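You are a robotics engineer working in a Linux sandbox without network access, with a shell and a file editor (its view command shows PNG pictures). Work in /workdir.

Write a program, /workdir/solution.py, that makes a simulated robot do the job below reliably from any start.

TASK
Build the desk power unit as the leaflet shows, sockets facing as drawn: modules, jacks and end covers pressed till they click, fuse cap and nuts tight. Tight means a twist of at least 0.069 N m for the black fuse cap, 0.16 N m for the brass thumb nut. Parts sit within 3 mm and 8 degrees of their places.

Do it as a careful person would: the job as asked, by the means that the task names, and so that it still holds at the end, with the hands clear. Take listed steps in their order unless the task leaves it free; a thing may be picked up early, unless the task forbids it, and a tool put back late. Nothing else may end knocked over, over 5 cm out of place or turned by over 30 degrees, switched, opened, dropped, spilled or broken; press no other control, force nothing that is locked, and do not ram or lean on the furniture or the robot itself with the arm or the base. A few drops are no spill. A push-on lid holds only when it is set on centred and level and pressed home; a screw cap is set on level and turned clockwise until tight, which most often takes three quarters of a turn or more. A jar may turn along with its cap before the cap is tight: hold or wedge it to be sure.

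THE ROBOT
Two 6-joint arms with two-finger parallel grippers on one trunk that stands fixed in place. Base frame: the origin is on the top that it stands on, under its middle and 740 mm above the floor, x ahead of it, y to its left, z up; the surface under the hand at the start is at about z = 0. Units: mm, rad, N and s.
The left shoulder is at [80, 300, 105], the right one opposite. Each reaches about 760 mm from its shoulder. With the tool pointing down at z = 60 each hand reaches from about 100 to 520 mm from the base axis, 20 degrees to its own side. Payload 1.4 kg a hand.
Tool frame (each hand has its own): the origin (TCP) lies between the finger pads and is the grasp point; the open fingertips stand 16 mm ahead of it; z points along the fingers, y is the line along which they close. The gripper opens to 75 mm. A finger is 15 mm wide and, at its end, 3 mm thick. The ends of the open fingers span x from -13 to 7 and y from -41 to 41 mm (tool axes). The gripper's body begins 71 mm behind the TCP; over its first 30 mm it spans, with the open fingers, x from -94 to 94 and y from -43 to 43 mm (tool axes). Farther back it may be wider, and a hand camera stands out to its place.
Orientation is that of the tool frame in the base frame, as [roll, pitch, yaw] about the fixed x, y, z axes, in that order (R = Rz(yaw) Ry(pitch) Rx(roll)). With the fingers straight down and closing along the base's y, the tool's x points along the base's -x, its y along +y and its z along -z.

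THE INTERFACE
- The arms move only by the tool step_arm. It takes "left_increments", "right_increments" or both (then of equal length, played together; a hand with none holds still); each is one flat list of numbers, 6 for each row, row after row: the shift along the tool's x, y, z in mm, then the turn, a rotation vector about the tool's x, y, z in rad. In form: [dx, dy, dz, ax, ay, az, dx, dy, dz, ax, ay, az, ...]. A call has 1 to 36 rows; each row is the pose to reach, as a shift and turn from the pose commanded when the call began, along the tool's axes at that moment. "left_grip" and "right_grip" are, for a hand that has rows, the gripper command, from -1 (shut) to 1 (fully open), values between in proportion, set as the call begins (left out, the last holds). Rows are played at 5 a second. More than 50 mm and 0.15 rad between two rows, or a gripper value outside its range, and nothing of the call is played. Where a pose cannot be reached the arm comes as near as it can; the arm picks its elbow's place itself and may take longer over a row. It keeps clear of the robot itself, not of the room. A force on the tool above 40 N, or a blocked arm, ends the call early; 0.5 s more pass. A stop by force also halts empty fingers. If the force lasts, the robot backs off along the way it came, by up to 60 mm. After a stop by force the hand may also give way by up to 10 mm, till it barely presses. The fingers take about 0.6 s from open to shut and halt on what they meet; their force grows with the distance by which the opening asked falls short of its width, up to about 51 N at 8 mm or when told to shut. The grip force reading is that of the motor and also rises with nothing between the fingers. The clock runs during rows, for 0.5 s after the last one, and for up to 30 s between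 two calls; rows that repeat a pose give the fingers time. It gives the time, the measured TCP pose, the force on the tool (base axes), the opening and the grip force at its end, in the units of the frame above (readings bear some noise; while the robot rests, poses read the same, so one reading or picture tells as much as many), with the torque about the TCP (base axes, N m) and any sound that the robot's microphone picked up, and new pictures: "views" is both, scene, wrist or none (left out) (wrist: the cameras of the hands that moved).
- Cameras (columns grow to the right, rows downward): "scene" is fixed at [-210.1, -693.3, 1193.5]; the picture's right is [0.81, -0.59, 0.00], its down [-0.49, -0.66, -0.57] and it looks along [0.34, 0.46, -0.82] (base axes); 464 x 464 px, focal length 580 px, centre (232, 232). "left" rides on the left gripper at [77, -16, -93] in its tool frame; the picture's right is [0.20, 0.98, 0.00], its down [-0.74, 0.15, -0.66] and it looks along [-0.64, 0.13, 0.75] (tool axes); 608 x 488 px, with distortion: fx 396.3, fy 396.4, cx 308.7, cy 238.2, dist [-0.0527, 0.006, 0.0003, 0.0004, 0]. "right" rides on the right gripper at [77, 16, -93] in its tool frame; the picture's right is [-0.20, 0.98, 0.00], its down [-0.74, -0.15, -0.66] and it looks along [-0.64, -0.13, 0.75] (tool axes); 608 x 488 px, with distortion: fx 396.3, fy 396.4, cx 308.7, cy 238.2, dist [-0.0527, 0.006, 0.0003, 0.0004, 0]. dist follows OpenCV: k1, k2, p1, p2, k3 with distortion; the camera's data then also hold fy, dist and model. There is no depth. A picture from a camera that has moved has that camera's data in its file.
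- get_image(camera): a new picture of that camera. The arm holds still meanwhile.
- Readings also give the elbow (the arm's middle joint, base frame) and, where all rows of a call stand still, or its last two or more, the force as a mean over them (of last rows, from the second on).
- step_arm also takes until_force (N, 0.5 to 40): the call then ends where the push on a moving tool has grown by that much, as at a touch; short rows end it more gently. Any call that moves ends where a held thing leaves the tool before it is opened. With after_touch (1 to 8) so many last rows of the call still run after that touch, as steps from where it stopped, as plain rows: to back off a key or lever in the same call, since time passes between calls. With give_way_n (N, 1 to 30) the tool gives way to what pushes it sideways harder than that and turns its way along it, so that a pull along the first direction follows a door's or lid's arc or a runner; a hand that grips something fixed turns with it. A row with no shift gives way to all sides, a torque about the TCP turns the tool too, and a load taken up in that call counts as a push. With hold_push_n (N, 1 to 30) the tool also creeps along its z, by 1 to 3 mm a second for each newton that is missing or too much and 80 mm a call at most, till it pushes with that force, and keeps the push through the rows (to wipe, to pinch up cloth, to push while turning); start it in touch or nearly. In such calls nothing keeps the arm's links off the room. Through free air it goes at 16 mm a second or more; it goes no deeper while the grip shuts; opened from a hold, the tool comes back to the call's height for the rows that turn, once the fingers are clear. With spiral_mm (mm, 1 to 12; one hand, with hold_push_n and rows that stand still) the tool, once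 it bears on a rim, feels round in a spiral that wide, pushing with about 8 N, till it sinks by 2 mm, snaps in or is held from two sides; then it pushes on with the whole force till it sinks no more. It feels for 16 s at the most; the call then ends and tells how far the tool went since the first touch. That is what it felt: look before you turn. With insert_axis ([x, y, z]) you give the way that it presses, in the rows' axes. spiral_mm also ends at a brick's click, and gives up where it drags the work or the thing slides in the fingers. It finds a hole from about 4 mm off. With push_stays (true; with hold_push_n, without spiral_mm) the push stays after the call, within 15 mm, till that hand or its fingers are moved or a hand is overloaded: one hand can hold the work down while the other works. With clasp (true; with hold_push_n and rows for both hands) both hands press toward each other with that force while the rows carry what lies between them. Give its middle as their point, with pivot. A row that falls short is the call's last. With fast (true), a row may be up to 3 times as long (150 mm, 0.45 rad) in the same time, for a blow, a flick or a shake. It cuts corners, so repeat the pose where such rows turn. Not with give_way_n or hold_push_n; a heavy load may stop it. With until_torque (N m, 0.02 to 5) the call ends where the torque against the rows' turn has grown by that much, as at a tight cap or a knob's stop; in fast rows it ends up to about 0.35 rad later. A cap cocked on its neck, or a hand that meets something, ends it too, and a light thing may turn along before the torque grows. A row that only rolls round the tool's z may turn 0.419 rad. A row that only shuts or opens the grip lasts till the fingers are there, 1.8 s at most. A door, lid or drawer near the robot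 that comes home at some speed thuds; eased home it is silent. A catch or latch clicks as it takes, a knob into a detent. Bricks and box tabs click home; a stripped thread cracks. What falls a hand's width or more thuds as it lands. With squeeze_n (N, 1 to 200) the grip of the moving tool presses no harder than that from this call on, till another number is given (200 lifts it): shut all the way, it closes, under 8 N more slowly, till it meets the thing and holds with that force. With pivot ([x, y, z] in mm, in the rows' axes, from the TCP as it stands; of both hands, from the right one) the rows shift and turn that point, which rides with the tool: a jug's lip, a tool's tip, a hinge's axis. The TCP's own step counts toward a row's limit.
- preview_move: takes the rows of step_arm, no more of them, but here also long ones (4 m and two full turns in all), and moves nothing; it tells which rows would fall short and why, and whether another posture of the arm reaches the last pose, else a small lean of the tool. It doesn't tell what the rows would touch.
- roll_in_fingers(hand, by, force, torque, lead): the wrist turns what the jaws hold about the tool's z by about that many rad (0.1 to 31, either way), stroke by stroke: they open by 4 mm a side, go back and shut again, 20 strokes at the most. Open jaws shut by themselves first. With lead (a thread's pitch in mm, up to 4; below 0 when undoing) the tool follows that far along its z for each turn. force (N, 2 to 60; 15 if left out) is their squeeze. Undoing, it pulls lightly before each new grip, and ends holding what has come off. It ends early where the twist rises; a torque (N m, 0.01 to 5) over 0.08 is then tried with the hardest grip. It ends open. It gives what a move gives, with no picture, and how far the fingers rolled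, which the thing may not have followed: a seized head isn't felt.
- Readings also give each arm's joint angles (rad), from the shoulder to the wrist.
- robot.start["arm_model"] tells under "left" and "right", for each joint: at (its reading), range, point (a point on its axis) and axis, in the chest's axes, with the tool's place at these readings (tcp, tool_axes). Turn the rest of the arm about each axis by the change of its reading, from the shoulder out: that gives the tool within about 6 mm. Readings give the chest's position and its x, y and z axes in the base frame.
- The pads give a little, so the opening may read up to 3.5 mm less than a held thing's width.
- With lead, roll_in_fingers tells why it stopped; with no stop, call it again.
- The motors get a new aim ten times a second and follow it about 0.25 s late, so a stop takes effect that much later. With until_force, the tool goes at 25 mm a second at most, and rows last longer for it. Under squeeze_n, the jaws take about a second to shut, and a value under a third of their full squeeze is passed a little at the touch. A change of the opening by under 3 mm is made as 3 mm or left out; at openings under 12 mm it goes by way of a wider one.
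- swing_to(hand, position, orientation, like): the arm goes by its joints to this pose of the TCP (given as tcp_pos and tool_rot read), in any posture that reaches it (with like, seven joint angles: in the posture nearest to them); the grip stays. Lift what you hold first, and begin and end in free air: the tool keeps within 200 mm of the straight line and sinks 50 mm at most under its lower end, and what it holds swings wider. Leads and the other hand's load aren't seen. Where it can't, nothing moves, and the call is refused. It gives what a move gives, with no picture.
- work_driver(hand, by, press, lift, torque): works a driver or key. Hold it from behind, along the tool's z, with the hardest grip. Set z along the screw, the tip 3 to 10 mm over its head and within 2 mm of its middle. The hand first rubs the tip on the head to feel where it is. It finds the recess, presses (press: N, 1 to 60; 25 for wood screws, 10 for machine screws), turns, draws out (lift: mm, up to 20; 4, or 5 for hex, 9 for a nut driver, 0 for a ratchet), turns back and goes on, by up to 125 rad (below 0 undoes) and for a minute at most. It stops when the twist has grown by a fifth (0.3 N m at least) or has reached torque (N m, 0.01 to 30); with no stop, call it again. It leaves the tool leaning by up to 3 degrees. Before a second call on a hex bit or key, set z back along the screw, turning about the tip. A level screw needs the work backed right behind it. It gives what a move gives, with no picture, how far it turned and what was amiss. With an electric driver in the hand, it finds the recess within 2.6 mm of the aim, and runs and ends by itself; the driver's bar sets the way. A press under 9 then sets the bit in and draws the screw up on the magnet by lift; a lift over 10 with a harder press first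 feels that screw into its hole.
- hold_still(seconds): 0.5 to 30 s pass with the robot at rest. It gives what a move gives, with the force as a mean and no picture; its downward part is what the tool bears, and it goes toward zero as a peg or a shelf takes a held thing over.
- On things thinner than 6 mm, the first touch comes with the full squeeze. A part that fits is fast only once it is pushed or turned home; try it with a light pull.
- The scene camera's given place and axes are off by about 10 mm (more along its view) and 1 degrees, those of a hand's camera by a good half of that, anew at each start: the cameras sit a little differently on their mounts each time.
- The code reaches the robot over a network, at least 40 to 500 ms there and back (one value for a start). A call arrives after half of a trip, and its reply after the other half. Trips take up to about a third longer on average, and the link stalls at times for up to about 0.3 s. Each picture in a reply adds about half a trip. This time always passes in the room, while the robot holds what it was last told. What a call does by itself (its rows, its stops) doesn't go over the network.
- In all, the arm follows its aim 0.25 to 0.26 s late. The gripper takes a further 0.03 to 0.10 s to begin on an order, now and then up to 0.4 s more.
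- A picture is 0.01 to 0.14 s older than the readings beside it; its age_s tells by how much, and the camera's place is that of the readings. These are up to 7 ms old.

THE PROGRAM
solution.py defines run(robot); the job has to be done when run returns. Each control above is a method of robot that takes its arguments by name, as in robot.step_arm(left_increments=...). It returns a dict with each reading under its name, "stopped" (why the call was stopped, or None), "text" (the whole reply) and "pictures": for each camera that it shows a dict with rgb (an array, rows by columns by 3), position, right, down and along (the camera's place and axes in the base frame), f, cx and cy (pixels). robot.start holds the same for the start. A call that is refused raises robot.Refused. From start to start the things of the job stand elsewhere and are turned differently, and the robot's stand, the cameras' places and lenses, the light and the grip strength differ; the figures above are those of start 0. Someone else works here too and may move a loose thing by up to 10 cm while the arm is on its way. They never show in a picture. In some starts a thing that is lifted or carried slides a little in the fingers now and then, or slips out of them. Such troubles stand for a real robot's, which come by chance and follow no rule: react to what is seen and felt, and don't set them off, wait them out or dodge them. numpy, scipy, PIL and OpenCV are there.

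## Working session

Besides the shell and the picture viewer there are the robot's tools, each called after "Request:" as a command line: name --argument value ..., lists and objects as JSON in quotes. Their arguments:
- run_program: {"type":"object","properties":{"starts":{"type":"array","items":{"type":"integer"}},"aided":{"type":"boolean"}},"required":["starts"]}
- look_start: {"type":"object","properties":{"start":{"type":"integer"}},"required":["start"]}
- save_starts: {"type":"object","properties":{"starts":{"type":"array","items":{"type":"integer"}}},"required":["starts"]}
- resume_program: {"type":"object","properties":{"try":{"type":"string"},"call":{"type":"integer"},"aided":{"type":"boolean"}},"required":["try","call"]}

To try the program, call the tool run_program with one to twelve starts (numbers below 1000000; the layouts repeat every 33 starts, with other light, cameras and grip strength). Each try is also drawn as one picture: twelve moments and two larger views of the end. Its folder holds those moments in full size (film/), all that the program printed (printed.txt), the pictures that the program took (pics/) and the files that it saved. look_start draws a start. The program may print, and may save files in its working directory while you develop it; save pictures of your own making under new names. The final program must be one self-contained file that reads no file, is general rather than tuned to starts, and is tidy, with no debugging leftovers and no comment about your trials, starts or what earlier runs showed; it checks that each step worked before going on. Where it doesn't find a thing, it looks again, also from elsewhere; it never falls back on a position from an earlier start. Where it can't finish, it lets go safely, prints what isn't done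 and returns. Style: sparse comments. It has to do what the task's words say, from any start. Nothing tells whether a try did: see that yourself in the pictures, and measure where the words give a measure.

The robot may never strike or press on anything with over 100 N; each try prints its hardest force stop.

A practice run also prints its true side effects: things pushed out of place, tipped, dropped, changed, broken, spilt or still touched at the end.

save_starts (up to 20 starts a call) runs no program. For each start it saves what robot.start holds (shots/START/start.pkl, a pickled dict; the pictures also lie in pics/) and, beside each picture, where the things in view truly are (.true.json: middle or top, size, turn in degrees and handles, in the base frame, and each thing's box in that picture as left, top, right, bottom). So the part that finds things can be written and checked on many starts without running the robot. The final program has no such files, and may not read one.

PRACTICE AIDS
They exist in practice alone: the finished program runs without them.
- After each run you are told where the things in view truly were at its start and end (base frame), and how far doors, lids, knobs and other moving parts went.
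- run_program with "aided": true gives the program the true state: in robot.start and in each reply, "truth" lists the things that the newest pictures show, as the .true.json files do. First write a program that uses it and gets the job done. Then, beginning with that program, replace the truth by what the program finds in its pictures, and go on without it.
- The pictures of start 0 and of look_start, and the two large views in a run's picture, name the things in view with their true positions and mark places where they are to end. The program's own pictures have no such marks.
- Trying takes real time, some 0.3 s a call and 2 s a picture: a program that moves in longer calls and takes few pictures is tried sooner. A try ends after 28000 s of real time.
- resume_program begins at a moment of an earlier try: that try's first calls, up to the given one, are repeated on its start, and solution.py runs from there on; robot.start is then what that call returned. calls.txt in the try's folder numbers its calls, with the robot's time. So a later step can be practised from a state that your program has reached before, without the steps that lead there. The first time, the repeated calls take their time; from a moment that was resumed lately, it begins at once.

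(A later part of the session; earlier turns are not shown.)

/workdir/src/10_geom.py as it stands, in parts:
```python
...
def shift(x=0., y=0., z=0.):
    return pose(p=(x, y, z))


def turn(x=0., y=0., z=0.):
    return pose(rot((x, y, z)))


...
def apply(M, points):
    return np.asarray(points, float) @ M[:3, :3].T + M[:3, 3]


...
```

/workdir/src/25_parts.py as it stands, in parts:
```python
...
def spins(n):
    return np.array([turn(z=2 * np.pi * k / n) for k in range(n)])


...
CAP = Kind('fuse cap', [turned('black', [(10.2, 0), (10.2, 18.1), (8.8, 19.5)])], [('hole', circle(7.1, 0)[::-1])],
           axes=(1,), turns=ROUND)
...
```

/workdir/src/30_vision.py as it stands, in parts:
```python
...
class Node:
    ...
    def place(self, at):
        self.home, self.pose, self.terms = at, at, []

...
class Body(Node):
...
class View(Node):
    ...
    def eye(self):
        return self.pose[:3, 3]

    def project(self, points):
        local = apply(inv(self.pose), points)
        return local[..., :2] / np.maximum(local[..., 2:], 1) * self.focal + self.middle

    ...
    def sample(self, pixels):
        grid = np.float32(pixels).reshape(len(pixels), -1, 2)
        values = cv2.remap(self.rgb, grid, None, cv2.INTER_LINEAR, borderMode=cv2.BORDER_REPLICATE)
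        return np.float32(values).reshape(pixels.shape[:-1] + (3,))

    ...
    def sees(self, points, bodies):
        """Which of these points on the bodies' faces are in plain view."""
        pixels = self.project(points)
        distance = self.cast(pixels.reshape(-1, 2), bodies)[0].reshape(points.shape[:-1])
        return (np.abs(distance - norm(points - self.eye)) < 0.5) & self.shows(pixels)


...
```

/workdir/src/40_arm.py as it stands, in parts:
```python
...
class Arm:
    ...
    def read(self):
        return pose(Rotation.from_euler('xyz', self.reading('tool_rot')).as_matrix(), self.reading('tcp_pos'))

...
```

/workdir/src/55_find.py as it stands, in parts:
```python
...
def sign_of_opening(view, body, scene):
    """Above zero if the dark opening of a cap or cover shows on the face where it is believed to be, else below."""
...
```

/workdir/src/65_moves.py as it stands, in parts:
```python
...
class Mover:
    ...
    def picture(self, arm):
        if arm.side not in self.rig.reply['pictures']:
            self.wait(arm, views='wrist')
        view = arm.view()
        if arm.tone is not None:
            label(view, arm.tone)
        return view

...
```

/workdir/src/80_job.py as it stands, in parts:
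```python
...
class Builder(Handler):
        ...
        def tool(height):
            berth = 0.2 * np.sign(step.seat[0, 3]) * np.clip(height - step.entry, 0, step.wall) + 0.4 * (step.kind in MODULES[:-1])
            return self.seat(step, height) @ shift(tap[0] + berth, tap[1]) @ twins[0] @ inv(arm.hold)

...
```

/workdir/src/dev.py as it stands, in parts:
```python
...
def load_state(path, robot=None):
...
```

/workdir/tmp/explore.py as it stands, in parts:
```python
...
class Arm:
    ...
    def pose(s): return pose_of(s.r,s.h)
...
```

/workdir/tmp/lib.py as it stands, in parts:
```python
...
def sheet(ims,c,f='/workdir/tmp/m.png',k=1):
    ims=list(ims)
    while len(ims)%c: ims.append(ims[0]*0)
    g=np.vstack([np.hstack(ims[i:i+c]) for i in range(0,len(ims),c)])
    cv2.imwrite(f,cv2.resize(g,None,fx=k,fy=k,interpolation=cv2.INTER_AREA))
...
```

```bash
cd /workdir && ls && ls bak | tail -8 && wc -l src/*.py && tar czf bak/src_054pre.tgz src && cat mk
```

```text
bak
mk
pics
runs
shots
solution.py
src
start0
tmp
src_047
src_049.tgz
src_051.tgz
src_052.tgz
src_311536.tgz
src_ctx4.tgz
src_ctx5.tgz
src_ctx6.tgz
   159 src/10_geom.py
    82 src/20_shapes.py
    94 src/25_parts.py
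   255 src/30_vision.py
   123 src/35_colour.py
   207 src/40_arm.py
    61 src/50_calib.py
   225 src/55_find.py
   194 src/60_world.py
    94 src/62_propped.py
   172 src/65_moves.py
   209 src/70_route.py
   335 src/75_hands.py
   282 src/80_job.py
    12 src/90_run.py
   188 src/dev.py
    45 src/x1.py
    12 src/x10.py
    25 src/x11.py
    13 src/x12.py
    26 src/x13.py
    42 src/x14.py
    31 src/x15.py
    12 src/x16.py
    25 src/x17.py
    14 src/x2.py
    10 src/x3.py
    15 src/x4.py
    74 src/x5.py
    68 src/x6.py
     7 src/x7.py
     5 src/x8.py
    28 src/x9.py
    84 src/xbase.py
    28 src/xbase2.py
  3256 total
#!/bin/bash
cd /workdir; if [ -z "$1" ]; then cat src/[0-9]*.py > solution.py; else cat src/[0-9]*.py src/dev.py src/$1.py > solution.py; fi; python -m py_compile solution.py; rm -rf __pycache__
```

```bash
cd /workdir && grep -n "def \|^class " src/55_find.py src/60_world.py src/75_hands.py src/80_job.py
```

```text
src/55_find.py:7:def cells(points):
src/55_find.py:11:def fill(image, points, value):
src/55_find.py:15:def overhead(view, labels, z):
src/55_find.py:24:def unexplained(view, bodies, margin=2):
src/55_find.py:28:def find_long(kind, views, bodies):
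src/55_find.py:45:def agreement(view, body, scene):
src/55_find.py:57:def near(bodies, spot, reach):
src/55_find.py:61:def compare(guesses, views, scene, reaches=(6, 3)):
src/55_find.py:79:def sign_of_opening(view, body, scene):
src/55_find.py:95:def sign_of_hub(view, body, scene):
src/55_find.py:108:def orient(view, body, scene):
src/55_find.py:116:def read_number(view, body, scene):
src/55_find.py:125:def likely(blob):
src/55_find.py:130:def surplus(guess, bodies):
src/55_find.py:135:def discover(fresh, views, bodies, allowed, most=3):
src/55_find.py:158:def find_fuse(view, bodies, allowed):
src/55_find.py:170:def overlap(body, other):
src/55_find.py:176:def support(traces):
src/55_find.py:180:def in_sight(view, bodies, reach):
src/55_find.py:184:def fit_best(view, body, scene, starts, spread, reaches):
src/55_find.py:195:def fit_group(group, rough, views, others):
src/55_find.py:213:def calibrate(views, bodies, reaches):
src/60_world.py:7:def from_shoulders(spots):
src/60_world.py:15:def at_cells(image, points):
src/60_world.py:20:def sharpness(offsets):
src/60_world.py:26:class World:
src/60_world.py:29:    def __init__(self):
src/60_world.py:36:    def bodies(self):
src/60_world.py:39:    def lying(self, kind):
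src/60_world.py:42:    def short_of(self, kind):
src/60_world.py:46:    def missing(self):
src/60_world.py:49:    def chart(self, views):
src/60_world.py:66:    def on_top(self, blob):
src/60_world.py:70:    def note(self, view):
src/60_world.py:73:    def doubt(self, spot, reach=150):
src/60_world.py:77:    def lose(self, body):
src/60_world.py:84:    def interest(self):
src/60_world.py:94:    def distance(self, points, bodies, limit):
src/60_world.py:107:    def openness(self, spots, body):
src/60_world.py:112:    def room(self, arm, q, width, ignore=(), parked=False):
src/60_world.py:136:    def move_unit(self, at):
src/60_world.py:141:    def locate(self, view):
src/60_world.py:172:    def revise(self, views):
src/75_hands.py:3:def slides(moves):
src/75_hands.py:14:def squared(kind, hold):
src/75_hands.py:21:class Handler(Mover):
src/75_hands.py:24:    def __init__(self, robot):
src/75_hands.py:29:    def glide(self, arm, *tools, stride=14., **options):
src/75_hands.py:35:    def settle(self, arm, tool, within):
src/75_hands.py:42:    def rise(self, arm, height, **options):
src/75_hands.py:45:    def make_way(self, arm):
src/75_hands.py:50:    def look(self, arm):
src/75_hands.py:57:    def holds(self, arm):
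src/75_hands.py:60:    def check_grip(self, arm, body):
src/75_hands.py:64:    def see_load(self, arm, view):
src/75_hands.py:90:    def inspect(self, body, view):
src/75_hands.py:92:        def belief(score, guess):
src/75_hands.py:117:    def search(self, views, kind):
src/75_hands.py:132:    def find_group(self, group):
src/75_hands.py:148:    def probe(self, views):
src/75_hands.py:155:    def find_frame(self):
src/75_hands.py:165:    def find(self, kind):
src/75_hands.py:183:    def way_back(self, arm, body, tool, width):
src/75_hands.py:192:    def take(self, arm, body, grasp, width):
src/75_hands.py:216:    def let_go(self, arm):
src/75_hands.py:222:    def put(self, arm, tipped, place):
src/75_hands.py:236:    def drag(self, body):
src/75_hands.py:238:        def ease(arm, tools):
src/75_hands.py:259:    def rebuff(self, body):
src/75_hands.py:267:    def fetch(self, kind, goals, lean):
src/75_hands.py:288:    def unload(self, arm):
src/75_hands.py:295:    def back_off(self, arm):
src/75_hands.py:300:    def recover(self, keep):
src/75_hands.py:324:    def persist(self, action, *arguments, tries=12):
src/80_job.py:7:class Step:
src/80_job.py:10:    def __init__(self, kind, host, x, z, entry, catch=0., torque=0.):
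src/80_job.py:29:class Builder(Handler):
src/80_job.py:32:    def __init__(self, robot):
src/80_job.py:36:    def host(self, step):
src/80_job.py:39:    def seat(self, step, height=0.):
src/80_job.py:42:    def find_housing(self):
src/80_job.py:54:    def check_housing(self):
src/80_job.py:60:    def sight(self, arm, step):
src/80_job.py:69:    def offset(self, arm, step):
src/80_job.py:73:    def has_entered(self, arm, step):
src/80_job.py:78:    def wobble(self, arm, step, twins):
src/80_job.py:85:    def bites(self, arm, step, twins):
src/80_job.py:97:    def guide(self, arm, step, twins):
src/80_job.py:99:        def tool(height):
src/80_job.py:103:        def sinks(height):
src/80_job.py:107:        def lowest():
src/80_job.py:112:        def enters():
src/80_job.py:140:    def height(self, arm, step):
src/80_job.py:161:    def seated(self, body, step):
src/80_job.py:164:    def set_in(self, step):
src/80_job.py:179:    def press(self, step, body):
src/80_job.py:205:    def arc(self, arm, step, height, grasp, body):
src/80_job.py:215:    def twist(self, arm, tools, torque):
src/80_job.py:229:    def turn_back(self, arm, tools):
src/80_job.py:233:    def screw(self, step, body):
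src/80_job.py:259:    def build_in(self, step):
src/80_job.py:271:    def install(self, step):
src/80_job.py:275:    def withdraw(self):
```

```bash
cd /workdir && ./mk && wc -l solution.py && sed -n 40,135p src/55_find.py && sed -n 1,135p src/75_hands.py
```

```text
2504 solution.py
        found.append((score, shift(*CORNER + (np.array(at[::-1]) * 2 + 0.5) * CELL) @ turn(z=yaw)))
    score, at = max(found, key=lambda pair: pair[0])
    return Body(kind, at) if score > 0.7 else None


def agreement(view, body, scene):
    """By how many pixels the colours go better with the body than without it, and how many it shows."""
    outline = view.project(apply(body.pose, body.shape.points))
    low, high = np.clip(outline.min(0), 0, view.size), np.clip(outline.max(0), 0, view.size)
    step = max(np.sqrt(np.prod(high - low) / 900), 1)
    pixels = grid(np.arange(low[0], high[0], step), np.arange(low[1], high[1], step)).reshape(-1, 2)
    _, _, paint, owner = view.cast(pixels, [body] + [b for b in scene if b is not body])
    labels = view.label_at(pixels)
    own = (owner == 0) & (MISFIT[0, labels] + MISFIT[paint, labels] > 0)
    return np.array([(MISFIT[0, labels] - MISFIT[paint, labels])[own].sum(), own.sum()]) * step ** 2


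def near(bodies, spot, reach):
    return [b for b in bodies if norm(b.centre - spot) < b.shape.radius + reach]


def compare(guesses, views, scene, reaches=(6, 3)):
    """Fits rival guesses at one thing. Returns those that hold, each after its score."""
    rows = []
    for body in guesses:
        body.loosen(4 * (ANYHOW if body.propped else ON_TOP))
        traces = fit([(view, body) for view in views], scene, reaches)
        rows.append([sum(t.support() * t.weight.sum() for t in traces), sum(t.weight.sum() for t in traces),
                     *sum(agreement(view, body, scene) for view in views)])
    found, sought, gain, area = np.array(rows).T + 1e-6
    close = norm(views[0].eye - guesses[0].centre) < 220
    upended = [(b.pose[2, 2] < -0.9) * (-0.04 if close and b.kind is NUT else 0.15) for b in guesses]
    scores = (found - 0.55 * sought) / sought.max() + gain / area.max() - upended
    shiny = np.array([body.kind is FUSE for body in guesses])
    coloured = (gain > np.where(found > 0.8 * sought, 0, 0.5) * area) & (area > 40)
    good = (found > (0.55 + 0.1 * shiny) * sought) & (shiny | coloured)
    return [(scores[i], guesses[i]) for i in np.flatnonzero(good)]


def sign_of_opening(view, body, scene):
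    """Above zero if the dark opening of a cap or cover shows on the face where it is believed to be, else below."""
    hx, hy, _ = body.shape.marks[0][1].max(0)
    rim, darker = (hx + 0.8, 0.52) if body.kind.round else (hx + 1.85, 0.7)
    lines = spins(18)[:9] if body.kind.round else [shift(y=y) for y in np.linspace(hx - hy, hy - hx, 9)]
    evidence = 0
    for z, sign in (0, 1), (body.shape.high[2], -1):
        points = np.array([apply(body.pose @ line, [(x, 0, z) for x in (-rim, rim, -hx / 3, hx / 3)]) for line in lines])
        pixels, shown = view.project(points), view.sees(points, [body] + scene).all(1)
        width = min(cv2.minAreaRect(np.float32(pixels[:, :2]).reshape(-1, 2))[1])
        if shown.sum() > 2 and width > 6:
            levels = view.sample(pixels)[shown].mean((0, 2))
            evidence += sign * width ** 2 * np.sign(darker * levels[:2].min() - levels[2:].mean())
    return evidence


def sign_of_hub(view, body, scene):
    """Above zero if a nut's bore ends where it is believed to, below zero if the hub is on the other face."""
    others = [other for other in scene if other is not body]
    traces = [Trace(view, Body(NUT, at), others, 3) for at in (body.pose, body.pose @ shift(z=17.7) @ turn(y=np.pi))]
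    for trace in traces:
        trace.keep(norm(trace.points[:, :2]) < 4)
        if len(trace.edge) < 6:
            return 0
        trace.contrast *= 0
        trace.search(3)
    return 300 * (traces[0].support() - traces[1].support() + 0.05)


def orient(view, body, scene):
    """Turns a hollow part end for end if all its views so far speak for that."""
    body.certainty += (sign_of_hub if body.kind is NUT else sign_of_opening)(view, body, scene)
    if body.certainty < 0:
        body.place(body.pose @ shift(z=body.shape.high[2]) @ turn(y=np.pi))
    body.certainty = min(abs(body.certainty), 400)


def read_number(view, body, scene):
    """Turns the number module end for end if its leading nought, the fuller digit, shows at the other end than believed."""
    points = np.array([apply(twin, FIRST_DIGIT) for twin in body.pose @ spins(2)])
    if unit(view.eye - points[0, 0]) @ body.pose[:3, 2] > 0.4 and view.sees(points, [body] + scene).all():
        first, last = view.sample(view.project(points))[..., 0].mean(1)
        body.place(body.pose @ turn(z=np.pi * (last > first)))
        body.certainty = 1.


def likely(blob):
    guesses = sorted((guess for kind in LOOSE for guess in blob.guesses(kind)), key=lambda pair: pair[0])
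    return [body for misfit, body in guesses[:20] if misfit < min(1.5 * guesses[0][0] + 0.8, 6)]


def surplus(guess, bodies):
    """What speaks against a guess because all of its kind are known already."""
    return 0.2 * (sum(body.kind is guess.kind for body in bodies) >= guess.kind.count)


def discover(fresh, views, bodies, allowed, most=3):
# ---------------------------------------------------------------- taking and putting down

def slides(moves):
    """Moves of a part between the fingers: across them, along them and about their pads."""
    return [shift(x, 0, z) @ about((0, 0, 10), turn(y=swing)) for x, z, swing in np.reshape(moves, (-1, 3))]


# A held part has stayed, crept or slipped: where to begin its fit, its spread, the reaches and the score that will do.
SLIPS = [([np.eye(4)], (0.14, 0.4, 0.1, 0.004, 0.004, 0.004), (4, 3), 0.85),
         (slides(np.r_[np.eye(4, 3), -np.eye(3)] * (1.5, 1.5, 0.06)), (0.4, 0.4, 0.6, 0.008, 0.012, 0.008), (6, 3), 0.72),
         (slides(grid((-4, 4), (-6, 0, 6, 12), np.arange(-5, 6) * 0.2)), (3, 0.4, 3, 0.008, 0.1, 0.008), (14, 7, 3), 0)]


def squared(kind, hold):
    """The hold as the fingers force it to be: the part midway between them and flat against them."""
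    line = hold[:3, :3] @ unit(hold[1, :3] * (1, 1, 0) if kind.round else hold[1, :3].round())
    hold = about((0, 0, 10), turn(*np.cross(line, (0, 1, 0)))) @ hold
    return shift(y=-apply(hold, kind.shape.centre)[1]) @ hold


class Handler(Mover):
    """Finds parts, takes them and puts them down till a hand holds them as they are needed."""

    def __init__(self, robot):
        super().__init__(robot)
        self.width, self.origin, self.used = 0., None, []
        self.rebuffs, self.block_tries, self.written_off = 0, 6, 0

    def glide(self, arm, *tools, stride=14., **options):
        """Goes straight through these true poses."""
        way = [arm.aim(between(a, b, share)) for a, b in itertools.pairwise((arm.tool, *tools)) for share in (0.5, 1)]
        rows = paced([arm.command] + way, stride)
        self.play(arm, rows + rows[-1:], **options)

    def settle(self, arm, tool, within):
        for _ in range(3):
            miss = apart(arm.tool, tool, arm.held.shape.radius if arm.held else 30)
            if within < miss < 7 and abs(arm.reading('wrist_force')[2]) < 12:
                arm.trim()
                self.glide(arm, tool)

    def rise(self, arm, height, **options):
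        self.glide(arm, arm.raised(arm.tool, min(height, 12)), arm.raised(arm.tool, height), **options)

    def make_way(self, arm):
        for other in self.rig.arms:
            if other is not arm:
                self.park(other)

    def look(self, arm):
        view = self.picture(arm)
        if arm.held:
            self.see_load(arm, view)
        self.world.locate(view)
        return view

    def holds(self, arm):
        return max(self.width - 6.5, 2) < arm.gap < self.width + 3.5

    def check_grip(self, arm, body):
        if not self.holds(arm):
            raise Failed(f'the {body.kind.name} is not in the fingers as it should be')

    def see_load(self, arm, view):
        """Finds how the held part sits in the fingers, and hides it from the rest of the fitting."""
        body, tool, tries, areas = arm.held, arm.tool, [], []
        self.check_grip(arm, body)
        for starts, spread, reaches, enough in SLIPS:
            for slide in starts:
                body.place(tool @ slide @ squared(body.kind, arm.hold))
                body.loosen(spread, tool[:3, :3])
                traces = fit([(view, body)], self.world.bodies, reaches)
                doubt = np.interp(apart(tool @ arm.hold, body.pose), (0, 4, 30), (0.07, 0.11, 0.15))
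                doubt += np.interp(sum(t.weight.sum() for t in traces), (2, 12), (0.45, 0))
                gain, area = agreement(view, body, self.world.bodies)
                areas.append(area + 50)
                tries.append((support(traces) - doubt * bool(tries), gain / max(areas[0], areas[-1]), inv(tool) @ body.pose))
            if max(found[0] for found in tries) > enough:
                break
        body.score, _, hold = max(tries, key=lambda found: found[0] + found[1] * (body.kind is not FUSE))
        if body.score < 0.3:
            raise Failed(f'the {body.kind.name} has shifted in the fingers')
        body.place(tool @ hold)
        if body.kind in HOLLOW:
            orient(view, body, [])
        arm.hold = inv(tool) @ body.pose
        view.hand.append((body.shape, inv(view.pose) @ body.pose))
        view.labels[view.cover([(body.shape, body.pose)], 5)] = HIDDEN

    def inspect(self, body, view):
        """Takes a close look at a lying part. Returns whether it is what and where it was believed to be."""
        def belief(score, guess):
            if guess is body:
                return score + (0.25 if body.kind in HOLLOW else 0.04)
            return score - surplus(guess, world.bodies)

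        world, before, centre = self.world, body.pose, body.centre
        world.loose.remove(body)
        scene, guesses = near(world.bodies, centre, 150), [body]
        if body.kind in LOOSE:
            guesses += [Body(body.kind, about(centre, spin) @ before, body.propped) for spin in spins(4)[1:]]
            guesses += [guess for blob in blobs(view, unexplained(view, scene))
                        if blob.alone > 0.7 and norm(blob.spot - centre) < 30 for guess in likely(blob)]
        score, best = max(compare(guesses, [view], scene, (12, 6, 3)), key=lambda pair: belief(*pair), default=(0, None))
        if best:
            best.merit, best.score = 1., score
            world.loose.append(best)
            if best.kind in HOLLOW:
                orient(view, best, scene)
            if best.kind is NUMBER and not best.certainty:
                read_number(view, best, scene)
        else:
            body.place(before)
            world.lose(body)
        return best is body and apart(before, body.pose) < 8

    def search(self, views, kind):
        """Takes one more picture in search of a part."""
        world = self.world
        if len(views) > 22:
            raise Failed(f'the {kind.name} is nowhere to be seen')
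        if len(views) % 10 == 0:
            world.seen = np.minimum(world.seen, 0)
            for lost in world.lost.values():
                if world.short_of(lost.kind) > 0:
                    world.doubt(lost.centre)
        views.append(self.scout(world.interest(), self.rig.arms))
        world.locate(views[-1])
        world.chart(views[-1:])
        world.note(views[-1])

    def find_group(self, group):
        """Searches for a long thing and what is joined to it, till it has been seen from end to end."""
        views, kind = [], group[0].kind
        while True:
```

```bash
cd /workdir && sed -n 135,335p src/75_hands.py; cat tmp/rp3.py; cat tmp/lib.py
```

```text
        while True:
            self.search(views, kind)
            rough = find_long(kind, views, self.world.bodies)
            if rough:
                ends = apply(rough.pose, np.outer(BOTH, (kind.shape.high[0] + 25, 0, 0)))
                unseen = [end for end in ends if not any(view.label_at(view.project(end)) for view in views)]
                for end in unseen:
                    self.world.doubt(end)
                if len(views) > (7 if unseen else 2):
                    fit_group(group, rough.pose, views, self.world.bodies)
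                    if group[0].score > 0.4:
                        return group

    def probe(self, views):
        """After every second view, seeks the lost parts on top of other things."""
        world = self.world
        for lost in world.lost.values():
            if world.short_of(lost.kind) > 0 and len(views) % 2 == 0:
                world.loose += find_propped(world, lost, views, self.dice)

    def find_frame(self):
        """Searches the top for the frame; if it has slipped from the fingers, first the unit."""
        world, views = self.world, []
        while FRAME in world.lost and world.lost[FRAME].centre[2] > RIM and len(views) < 8 and not world.lying(FRAME):
            self.search(views, FRAME)
            self.probe(views)
        if not world.lying(FRAME):
            world.loose += self.find_group([Body(FRAME, np.eye(4))])
            world.lost.pop(FRAME, None)

    def find(self, kind):
        """The best known part of a kind. Other parts that have gone missing are sought too, so as not to be hit."""
        world, views = self.world, []
        if kind is FUSE and self.block_tries and not world.lying(FUSE):
            self.block_tries -= 1
            fuse = Body(FUSE, self.find(BLOCK).pose @ shift(z=5.2))
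            world.loose.append(fuse)
        if kind is FRAME:
            self.find_frame()
        while not world.lying(kind) or world.missing > self.written_off and len(views) < 8:
            self.search(views, kind)
            world.revise(views)
            if kind is FUSE and not world.lying(FUSE):
                world.loose += find_fuse(views[-1], world.bodies, world.on_top)
            self.probe(views)
        self.written_off = world.missing
        return max(world.lying(kind), key=lambda body: (body.propped, body.merit == 1, body.score))

    def way_back(self, arm, body, tool, width):
        """Where the hand can set a part down again: where it lay or, if that is on the unit, on a free spot."""
        low = apply(body.pose, body.shape.points)[:, 2].min()
        if low < FLOOR - 0.3:
            return tool
        low = min(low, headroom(tool[None], width)[0] - 3)
        tools = np.array([shift(*(spot - body.centre)[:2], -low) @ tool for spot in SPOTS])
        return tools[np.argmin(strain(arm, tools, width, self.world, slant=1) - 0.1 * self.world.openness(SPOTS, body).clip(max=50))]

    def take(self, arm, body, grasp, width):
        self.make_way(arm)
        self.width, self.origin = width, self.way_back(arm, body, body.pose @ grasp, width)
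        self.used.append((arm, grasp))
        self.travel(arm, arm.raised(body.pose @ grasp, 42), width + 2 * SPARE, 'wrist')
        view = self.look(arm)
        unchanged = self.inspect(body, view)
        self.world.revise([view])
        tool = body.pose @ grasp
        if not unchanged or body not in self.world.loose or self.world.room(arm, arm.solve(tool[None])[0], width, [body]) < -2:
            return False
        self.glide(arm, arm.raised(tool, 22), tool, stride=10, until_force=20)
        self.settle(arm, tool, 1.2)
        if apart(arm.tool, tool) > 3.5:
            raise Failed(f'the {arm.side} hand does not get down to the {body.kind.name}')
        self.wait(arm, 5, 0, squeeze_n=15 if body.kind is FUSE else 45 if body.kind in MODULES else 30)
        self.check_grip(arm, body)
        self.world.loose.remove(body)
        self.block_tries *= body.kind is not FUSE
        arm.held, arm.hold, body.propped = body, squared(body.kind, inv(arm.tool) @ body.pose), False
        self.rise(arm, 45, views='wrist')
        self.see_load(arm, self.picture(arm))
        return True

    def let_go(self, arm):
        body, arm.held = arm.held, None
        body.place(arm.tool @ arm.hold)
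        self.play(arm, [arm.read] * 2, self.width + 2 * SPARE)
        return body

    def put(self, arm, tipped, place):
        """Sets the held part down, unless it has slid in the fingers or the place has been taken."""
        planned = tipped @ inv(arm.hold)
        self.travel(arm, arm.raised(planned, 40), views='wrist')
        self.world.revise([self.look(arm)])
        tool = tipped @ inv(arm.hold)
        if apart(planned, tool) > 6 or self.world.room(arm, arm.solve(tool[None])[0], self.width) < -1:
            return
        self.glide(arm, arm.raised(tool, 12), shift(z=0.3) @ tool, stride=8)
        body = self.let_go(arm)
        body.place(shift(*(body.centre - apply(place, body.shape.centre))[:2]) @ place)
        self.world.loose.append(body)
        self.rise(arm, 45)

    def drag(self, body):
        """Draws a part towards the open with the shut fingertips on its top, or the frame with them in its window."""
        def ease(arm, tools):
            q, margin = arm.solve(tools)
            return np.min([world.room(arm, q, -SPARE, [body], parked=True), 100 * margin, headroom(tools, 0)], 0).clip(max=ROOMY)

        world, (length, depth) = self.world, (45, 8) if body.kind is FRAME else (60, 4)
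        moves = circle(length, 0, n=16)
        spots = body.centre * (1, 1, 0) + moves
        gains = np.min([world.openness(spots, body), spots[:, 0] - 70, 500 - from_shoulders(spots).min(0)], 0)
        move = shift(*moves[np.argmax(gains)])
        top = body.centre + UP * np.min((body.shape.high - body.shape.centre) / (np.abs(body.pose[2, :3]) + 1e-6))
        tools = np.array([pose(DOWN, top) @ spin @ turn(*tilt) @ shift(-1, 0, -TIP) for spin in spins(24)
                          for tilt in grid((0, -0.35, 0.35), np.arange(-4, 4) * 0.2).reshape(-1, 2)])
        eases = np.array([np.minimum(ease(arm, tools), ease(arm, move @ tools)) for arm in self.rig.arms])
        side, best = np.unravel_index(np.argmax(eases - 4 * tools[:, 2, 2]), eases.shape)
        if eases[side, best] > 1:
            arm, tool = self.rig.arms[side], shift(z=-depth) @ tools[best]
            self.make_way(arm)
            self.travel(arm, arm.raised(tool, 30), 0)
            self.glide(arm, tool, move @ tool, stride=5)
            self.rise(arm, 45)

    def rebuff(self, body):
        """After a vain try at a part it is looked for afresh; after several it is first drawn into the open."""
        self.rebuffs += 1
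        self.world.lose(body)
        if self.rebuffs > 1 and (abs(body.pose[2, 2]) < 0.3 if body.kind is FUSE else body.score > 0.75):
            self.recover(keep=False)
            self.drag(body)

    def fetch(self, kind, goals, lean):
        """Returns the arm that holds the part ready for one of the goals, and the number of that goal."""
        for _ in range(12):
            arm = next((arm for arm in self.rig.arms if arm.held), None)
            body = arm.held if arm else self.find(kind)
            route = Route(self.world, self.rig.arms, body, goals, lean)
            if not arm:
                try:
                    arm, grasp, width = route.first_grasp(self.used, 18 + 2 * self.rebuffs ** 2)
                    if not self.take(arm, body, grasp, width):
                        continue
                except Failed:
                    if body in self.world.loose:
                        self.rebuff(body)
                    raise
            goal, stop = route.next_place(arm, self.width)
            if not stop:
                return arm, goal
            self.put(arm, *stop)
        raise Failed(f'the {kind.name} could not be taken as it is needed')

    def unload(self, arm):
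        """Takes back what the hand holds, and sets it down by feel."""
        self.travel(arm, arm.raised(self.origin, 35))
        self.rig.step({arm: paced([arm.command, arm.aim(self.origin)], 4)}, until_force=12)
        self.world.lose(self.let_go(arm))
        self.rise(arm, 45)

    def back_off(self, arm):
        """Frees a hand that the robot has halted next to its own foot or shoulder."""
        reads = np.array([shift(*move) @ arm.read for move in circle(12, 8, n=12)])
        self.play(arm, [reads[np.argmax(arm.leeway(inverse(arm.side, reads)[0], arm.gap))]] * 2)

    def recover(self, keep):
        """Lifts the hands clear after a mishap. With `keep`, a part that is still seen in the fingers stays there."""
        text = self.rig.reply['text']
        for arm in self.rig.arms:
            if re.search(arm.side + " hand out of reach.*robot's body", text):
                self.back_off(arm)
            if arm.held and not self.holds(arm):
                self.play(arm, [arm.read] * 3)
            if arm.held and arm.gap < 2:
                arm.held.place(arm.tool @ arm.hold)
                self.world.lose(arm.held)
                arm.held = None
            low = self.lowest(arm, arm.joints[None])[0]
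            if low < CRUISE - 5:
                self.play(arm, [arm.read] * 2, arm.gap + 8 if arm.shut and not arm.held else None)
                self.rise(arm, CRUISE - low)
                arm.command = arm.read
            if arm.held and keep:
                with contextlib.suppress(Failed):
                    self.see_load(arm, self.picture(arm))
                    continue
            if arm.held:
                self.unload(arm)

    def persist(self, action, *arguments, tries=12):
        for attempt in range(tries):
            try:
                if attempt:
                    self.recover(keep=attempt % 3 > 0)
                return action(*arguments)
            except Failed as trouble:
                if attempt == tries - 1:
                    raise
                print('trying again:', trouble)


# rp3.py run n n n : like rp2, but from the last checkpoint before the first of these calls
import os,sys
os.environ['OMP_NUM_THREADS']=os.environ['OPENBLAS_NUM_THREADS']='1'
run_,NS=sys.argv[1],set(map(int,sys.argv[2:]));D=f'/workdir/tmp/rp_{run_}';os.makedirs(D,exist_ok=True);os.chdir(D)
exec(compile(open(f'/workdir/runs/{run_}/solution.py').read(),'sol','exec'))
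ck=max(n for n in (int(f.split('_')[-1][:-4]) for f in glob.glob(f'/workdir/runs/{run_}/ck_*.pkl')) if n<min(NS))
R=Replay('/workdir/runs/'+run_,ck,last=max(NS))
b=load_state(f'/workdir/runs/{run_}/ck_{ck}.pkl',R)
_p=Mover.picture
def _pp(s,arm):
    v=_p(s,arm)
    if R.n in NS: NS.discard(R.n); s.last=arm; save_state(s,f'at_{R.n}.pkl')
    return v
Mover.picture=_pp
checkpoint=lambda *a:0
snap=lambda *a:0
Mover.travel=globals().get('_travel0',Mover.travel) if os.environ.get('NODROP') else Mover.travel
with Log(): go(b)
import os
os.environ['OMP_NUM_THREADS']=os.environ['OPENBLAS_NUM_THREADS']='1'
import pickle,glob,json,time,sys
for f in sorted(glob.glob('/workdir/src/[0-9]*.py'))+['/workdir/src/dev.py']: exec(compile(open(f).read(),f,'exec'))
def pose_of(r,h): return pose(Rotation.from_euler('xyz',r[h+'_tool_rot']).as_matrix(),r[h+'_tcp_pos'])
def sheet(ims,c,f='/workdir/tmp/m.png',k=1):
    ims=list(ims)
    while len(ims)%c: ims.append(ims[0]*0)
    g=np.vstack([np.hstack(ims[i:i+c]) for i in range(0,len(ims),c)])
    cv2.imwrite(f,cv2.resize(g,None,fx=k,fy=k,interpolation=cv2.INTER_AREA))
LC=np.uint8([(0,0,0),(110,140,110),(80,100,80),(50,50,50),(140,140,140),(255,255,255),(0,0,255),(0,128,255),(0,255,255),(0,255,0),(255,0,0),(255,0,200)])
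def plan_view(w,text=''):
    im=np.zeros(CELLS+(3,),np.uint8);im[w.inside>0]=(70,90,70);im[(w.votes>.3)]+=np.uint8((40,50,40));im[(w.votes<-.3)&(w.inside<0)]=(0,0,70)
    for b in [w.stand]+w.bodies:
        for s,p in zip(b.shape.solids,b.shape.paints[b.shape.starts]): fill(im,cells(apply(b.pose,s)),tuple(PALETTE[p][::-1]*1.25))
    im=im[::-1,::-1][50:-50,40:-40].copy();cv2.putText(im,text,(4,26),0,1,(0,255,255),2)
    return im
def at_call(run,ck,n):
    """state of a checkpoint with the reply of call n"""
    b=load_state(f'/workdir/runs/{run}/ck_{ck}.pkl'); b.rig.robot=Replay('/workdir/runs/'+run,n); b.rig.reply=b.rig.robot.start
    for a in b.rig.arms: a.slack=np.zeros(6); a.command=a.read
    return b
```

```bash
cd /workdir/tmp && (time timeout 550 python3 rp3.py 052_start560 486 487 488 489 490 491 2>&1 | tail -30); ls rp_052_start560; sed -n 484,495p ../runs/052_start560/calls.txt | cut -c1-160
```

```text
End()
at_488.pkl
at_489.pkl
at_490.pkl
at_491.pkl
trace.txt
484 1349.4 s step_arm
485 1352.9 s step_arm
486 1354.3 s step_arm
487 1356.6 s step_arm
488 1358.7 s step_arm
489 1365.0 s step_arm
490 1371.8 s step_arm
491 1378.8 s step_arm
492 1385.7 s step_arm
493 1392.1 s step_arm
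494 1399.4 s step_arm
495 1406.2 s step_arm
real	0m12.545s
user	0m12.091s
sys	0m0.298s
```

```bash
cd /workdir/tmp && tail -30 rp_052_start560/trace.txt | cut -c1-220; cat > q1.py <<'E'
exec(open('/workdir/tmp/lib.py').read())
ims=[]
for n in 488,489,490,491:
    b=load_state(f'/workdir/tmp/rp_052_start560/at_{n}.pkl'); arm=b.last
    v=b.picture(arm); body=arm.held
    print(n,arm.side,np.round(arm.hold[:3],2).tolist(),body.certainty)
    body.place(arm.tool@arm.hold)
    for flip in 0,1:
        bb=Body(CAP,body.pose@(shift(z=body.shape.high[2])@turn(y=np.pi) if flip else np.eye(4)))
        print('  ev',sign_of_opening(v,bb,[]))
    c=v.project(body.centre).astype(int)
    im=np.ascontiguousarray(np.uint8(np.clip(v.rgb if hasattr(v,'rgb') else v.image,0,255)))
    ims.append(cv2.resize(im[max(c[1]-70,0):c[1]+70,c[0]-70:c[0]+70][...,::-1],(420,420)))
sheet(ims,4)
E
QUIET=1 python3 q1.py; grep -n "class View" -A40 ../src/30_vision.py | head -70; grep -n "CAP" ../src/25_parts.py
```

```text
Traceback (most recent call last):
  File "sol", line 2673, in go
  File "sol", line 2479, in install
  File "sol", line 2200, in persist
  File "sol", line 2471, in build_in
  File "sol", line 2373, in set_in
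  File "sol", line 2156, in fetch
  File "sol", line 2603, in g
  File "sol", line 2096, in put
  File "sol", line 2705, in _clumsy
  File "sol", line 2603, in g
  File "sol", line 1551, in travel
  File "sol", line 1510, in play
  File "sol", line 778, in step
  File "sol", line 2570, in call
Replay.End

During handling of the above exception, another exception occurred:

Traceback (most recent call last):
  File "/workdir/tmp/rp3.py", line 18, in <module>
    with Log(): go(b)
                ~~^^^
  File "sol", line 2678, in go
  File "sol", line 2484, in withdraw
  File "sol", line 2185, in recover
  File "sol", line 1510, in play
  File "sol", line 778, in step
  File "sol", line 2570, in call
Replay.End
488 right [[-0.76, -0.21, -0.61, 6.28], [0.26, -0.97, -0.0, 0.0], [-0.59, -0.16, 0.79, 9.88]] 400
  ev 2273.615
  ev -2273.615
489 right [[0.79, -0.0, -0.61, 6.4], [-0.0, 1.0, -0.0, -0.52], [0.61, 0.0, 0.79, 9.86]] 400
  ev -2275.8264
  ev 2275.8264
490 right [[0.79, 0.0, 0.61, -5.43], [0.0, -1.0, 0.0, -0.52], [0.61, -0.0, -0.79, 25.28]] 400
  ev -2278.2249
  ev 2278.2249
491 right [[0.79, -0.0, -0.61, 6.5], [0.0, 1.0, -0.0, -0.71], [0.61, 0.0, 0.79, 9.81]] 400
  ev -2277.5618
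  ev 2277.5618
48:class View(Node):
49-    """One undistorted picture and the pose of its camera."""
50-
51-    def __init__(self, picture, at):
52-        super().__init__(at)
53-        self.focal = np.array([picture['f'], picture.get('fy', picture['f'])])
54-        self.middle = np.array([picture['cx'], picture['cy']])
55-        K = np.array([[self.focal[0], 0, self.middle[0]], [0, self.focal[1], self.middle[1]], [0, 0, 1]])
56-        self.size = np.array(picture['rgb'].shape[1::-1])
57-        maps = cv2.initUndistortRectifyMap(K, np.array(picture.get('dist', np.zeros(5)), float), None, K,
58-                                           tuple(map(int, self.size)), cv2.CV_32FC1)
59-        image = cv2.remap(np.uint8(picture['rgb']), *maps, cv2.INTER_CUBIC, borderMode=cv2.BORDER_REPLICATE)
60-        self.rgb = cv2.GaussianBlur(image, (0, 0), 0.6)
61-        self.hand = []
62-        self.labels = self.arm = self.read = None
63-
64-    @property
65-    def eye(self):
66-        return self.pose[:3, 3]
67-
68-    def project(self, points):
69-        local = apply(inv(self.pose), points)
70-        return local[..., :2] / np.maximum(local[..., 2:], 1) * self.focal + self.middle
71-
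72-    def rays(self, pixels):
73-        flat = (np.asarray(pixels, float) - self.middle) / self.focal
74-        return unit(np.concatenate([flat, np.ones(flat.shape[:-1] + (1,))], -1)) @ self.pose[:3, :3].T
75-
76-    def on_level(self, pixels, z):
77-        rays, eye = self.rays(pixels), self.eye
78-        return eye + rays * (z - eye[2]) / np.minimum(rays[..., 2:], -1e-3)
79-
80-    def shows(self, pixels, border=3):
81-        return ((pixels > border) & (pixels < self.size - 1 - border)).all(-1)
82-
83-    def sample(self, pixels):
84-        grid = np.float32(pixels).reshape(len(pixels), -1, 2)
85-        values = cv2.remap(self.rgb, grid, None, cv2.INTER_LINEAR, borderMode=cv2.BORDER_REPLICATE)
86-        return np.float32(values).reshape(pixels.shape[:-1] + (3,))
87-
88-    def label_at(self, pixels, labels=None):
55:CAP = Kind('fuse cap', [turned('black', [(10.2, 0), (10.2, 18.1), (8.8, 19.5)])], [('hole', circle(7.1, 0)[::-1])],
72:HOLLOW = [CAP, COVER, NUT]
```

View /workdir/tmp/m.png

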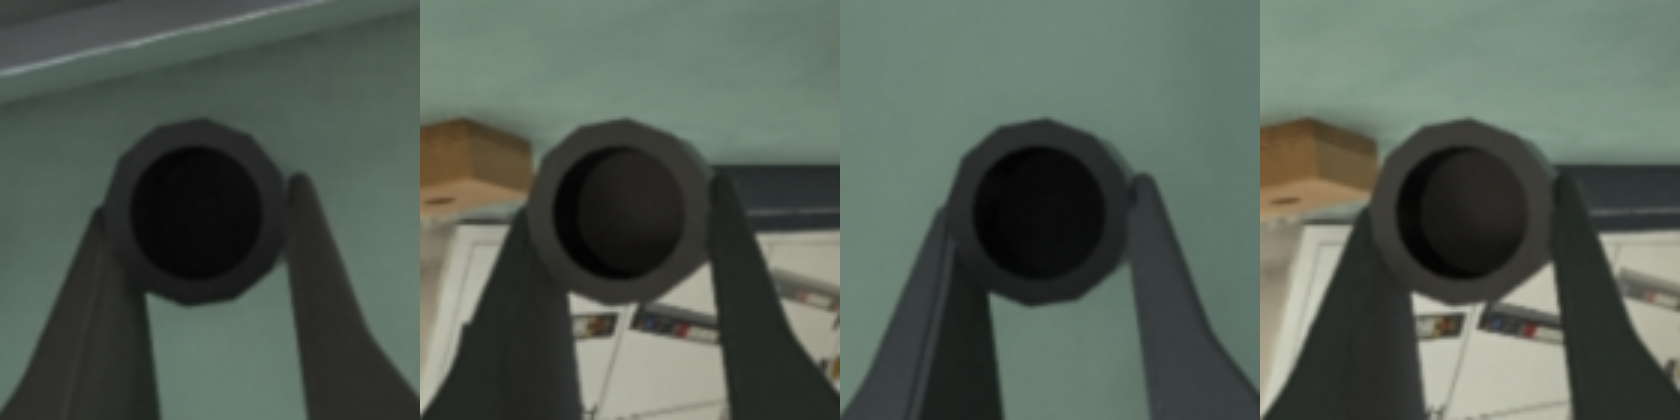

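```bash
cd /workdir/tmp && cat > q2.py <<'E'
exec(open('/workdir/tmp/lib.py').read())
for n in 488,489,490,491:
    b=load_state(f'/workdir/tmp/rp_052_start560/at_{n}.pkl'); arm=b.last
    v=b.picture(arm); body=arm.held
    body.place(arm.tool@arm.hold)
    for z in 0,19.5:
        pts=np.array([apply(body.pose@line,[(x,0,z) for x in (-7.9,7.9,-2.4,2.4,-5.7,5.7)]) for line in spins(18)[:9]])
        if v.sees(pts,[body]).all(1).sum()>2:
            L=v.sample(v.project(pts)).mean(2)
            print(n,z,np.round(L.mean(0)),np.round(np.percentile(L[:,2:],25)),np.round(np.percentile(L[:,:2],25)))
E
QUIET=1 python3 q2.py; ls *.py | tr '\n' ' '; grep -l sign_of_opening *.py
```

```text
488 0 [37. 26. 11. 10. 11.  9.] 9.0 26.0
489 0 [51. 51. 22. 32.  8. 30.] 16.0 49.0
490 19.5 [38. 39. 12.  9. 12.  6.] 9.0 34.0
491 0 [57. 56. 25. 35. 10. 33.] 20.0 54.0
a.py a1.py a2.py a3.py a4.py a5.py a6.py ak.py b1.py b10.py b11.py b2.py b3.py b4.py b5.py b6.py b7.py b8.py b9.py ba.py bl.py bl2.py bump.py c1.py c2.py c3.py c4.py c5.py c6.py c7.py cap.py crop.py d1.py d2.py d3.py d4.py d5.py d6.py d7.py d8.py dims.py drops.py dry.py dry2.py dry3.py dump.py e1.py e2.py e3.py e4.py e46.py e5.py e50.py e51.py e52.py e53.py ed.py ends.py explore.py f1.py f2.py fing.py g.py j.py lf.py lib.py ls.py maps.py mc.py mos.py n1.py near.py oc.py odd.py p1.py p2.py p3.py p4.py p5.py pic.py pv.py pv2.py pv3.py pv4.py pv5.py pv6.py pv7.py q1.py q10.py q11.py q12.py q13.py q14.py q15.py q16.py q17.py q2.py q3.py q4.py q5.py q6.py q7.py q8.py q9.py rp.py rp2.py rp3.py rp4.py sl.py st1.py st2.py stud.py sub.py sv.py taps.py tr.py v.py w0.py w1.py w2.py z1.py q1.py
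```

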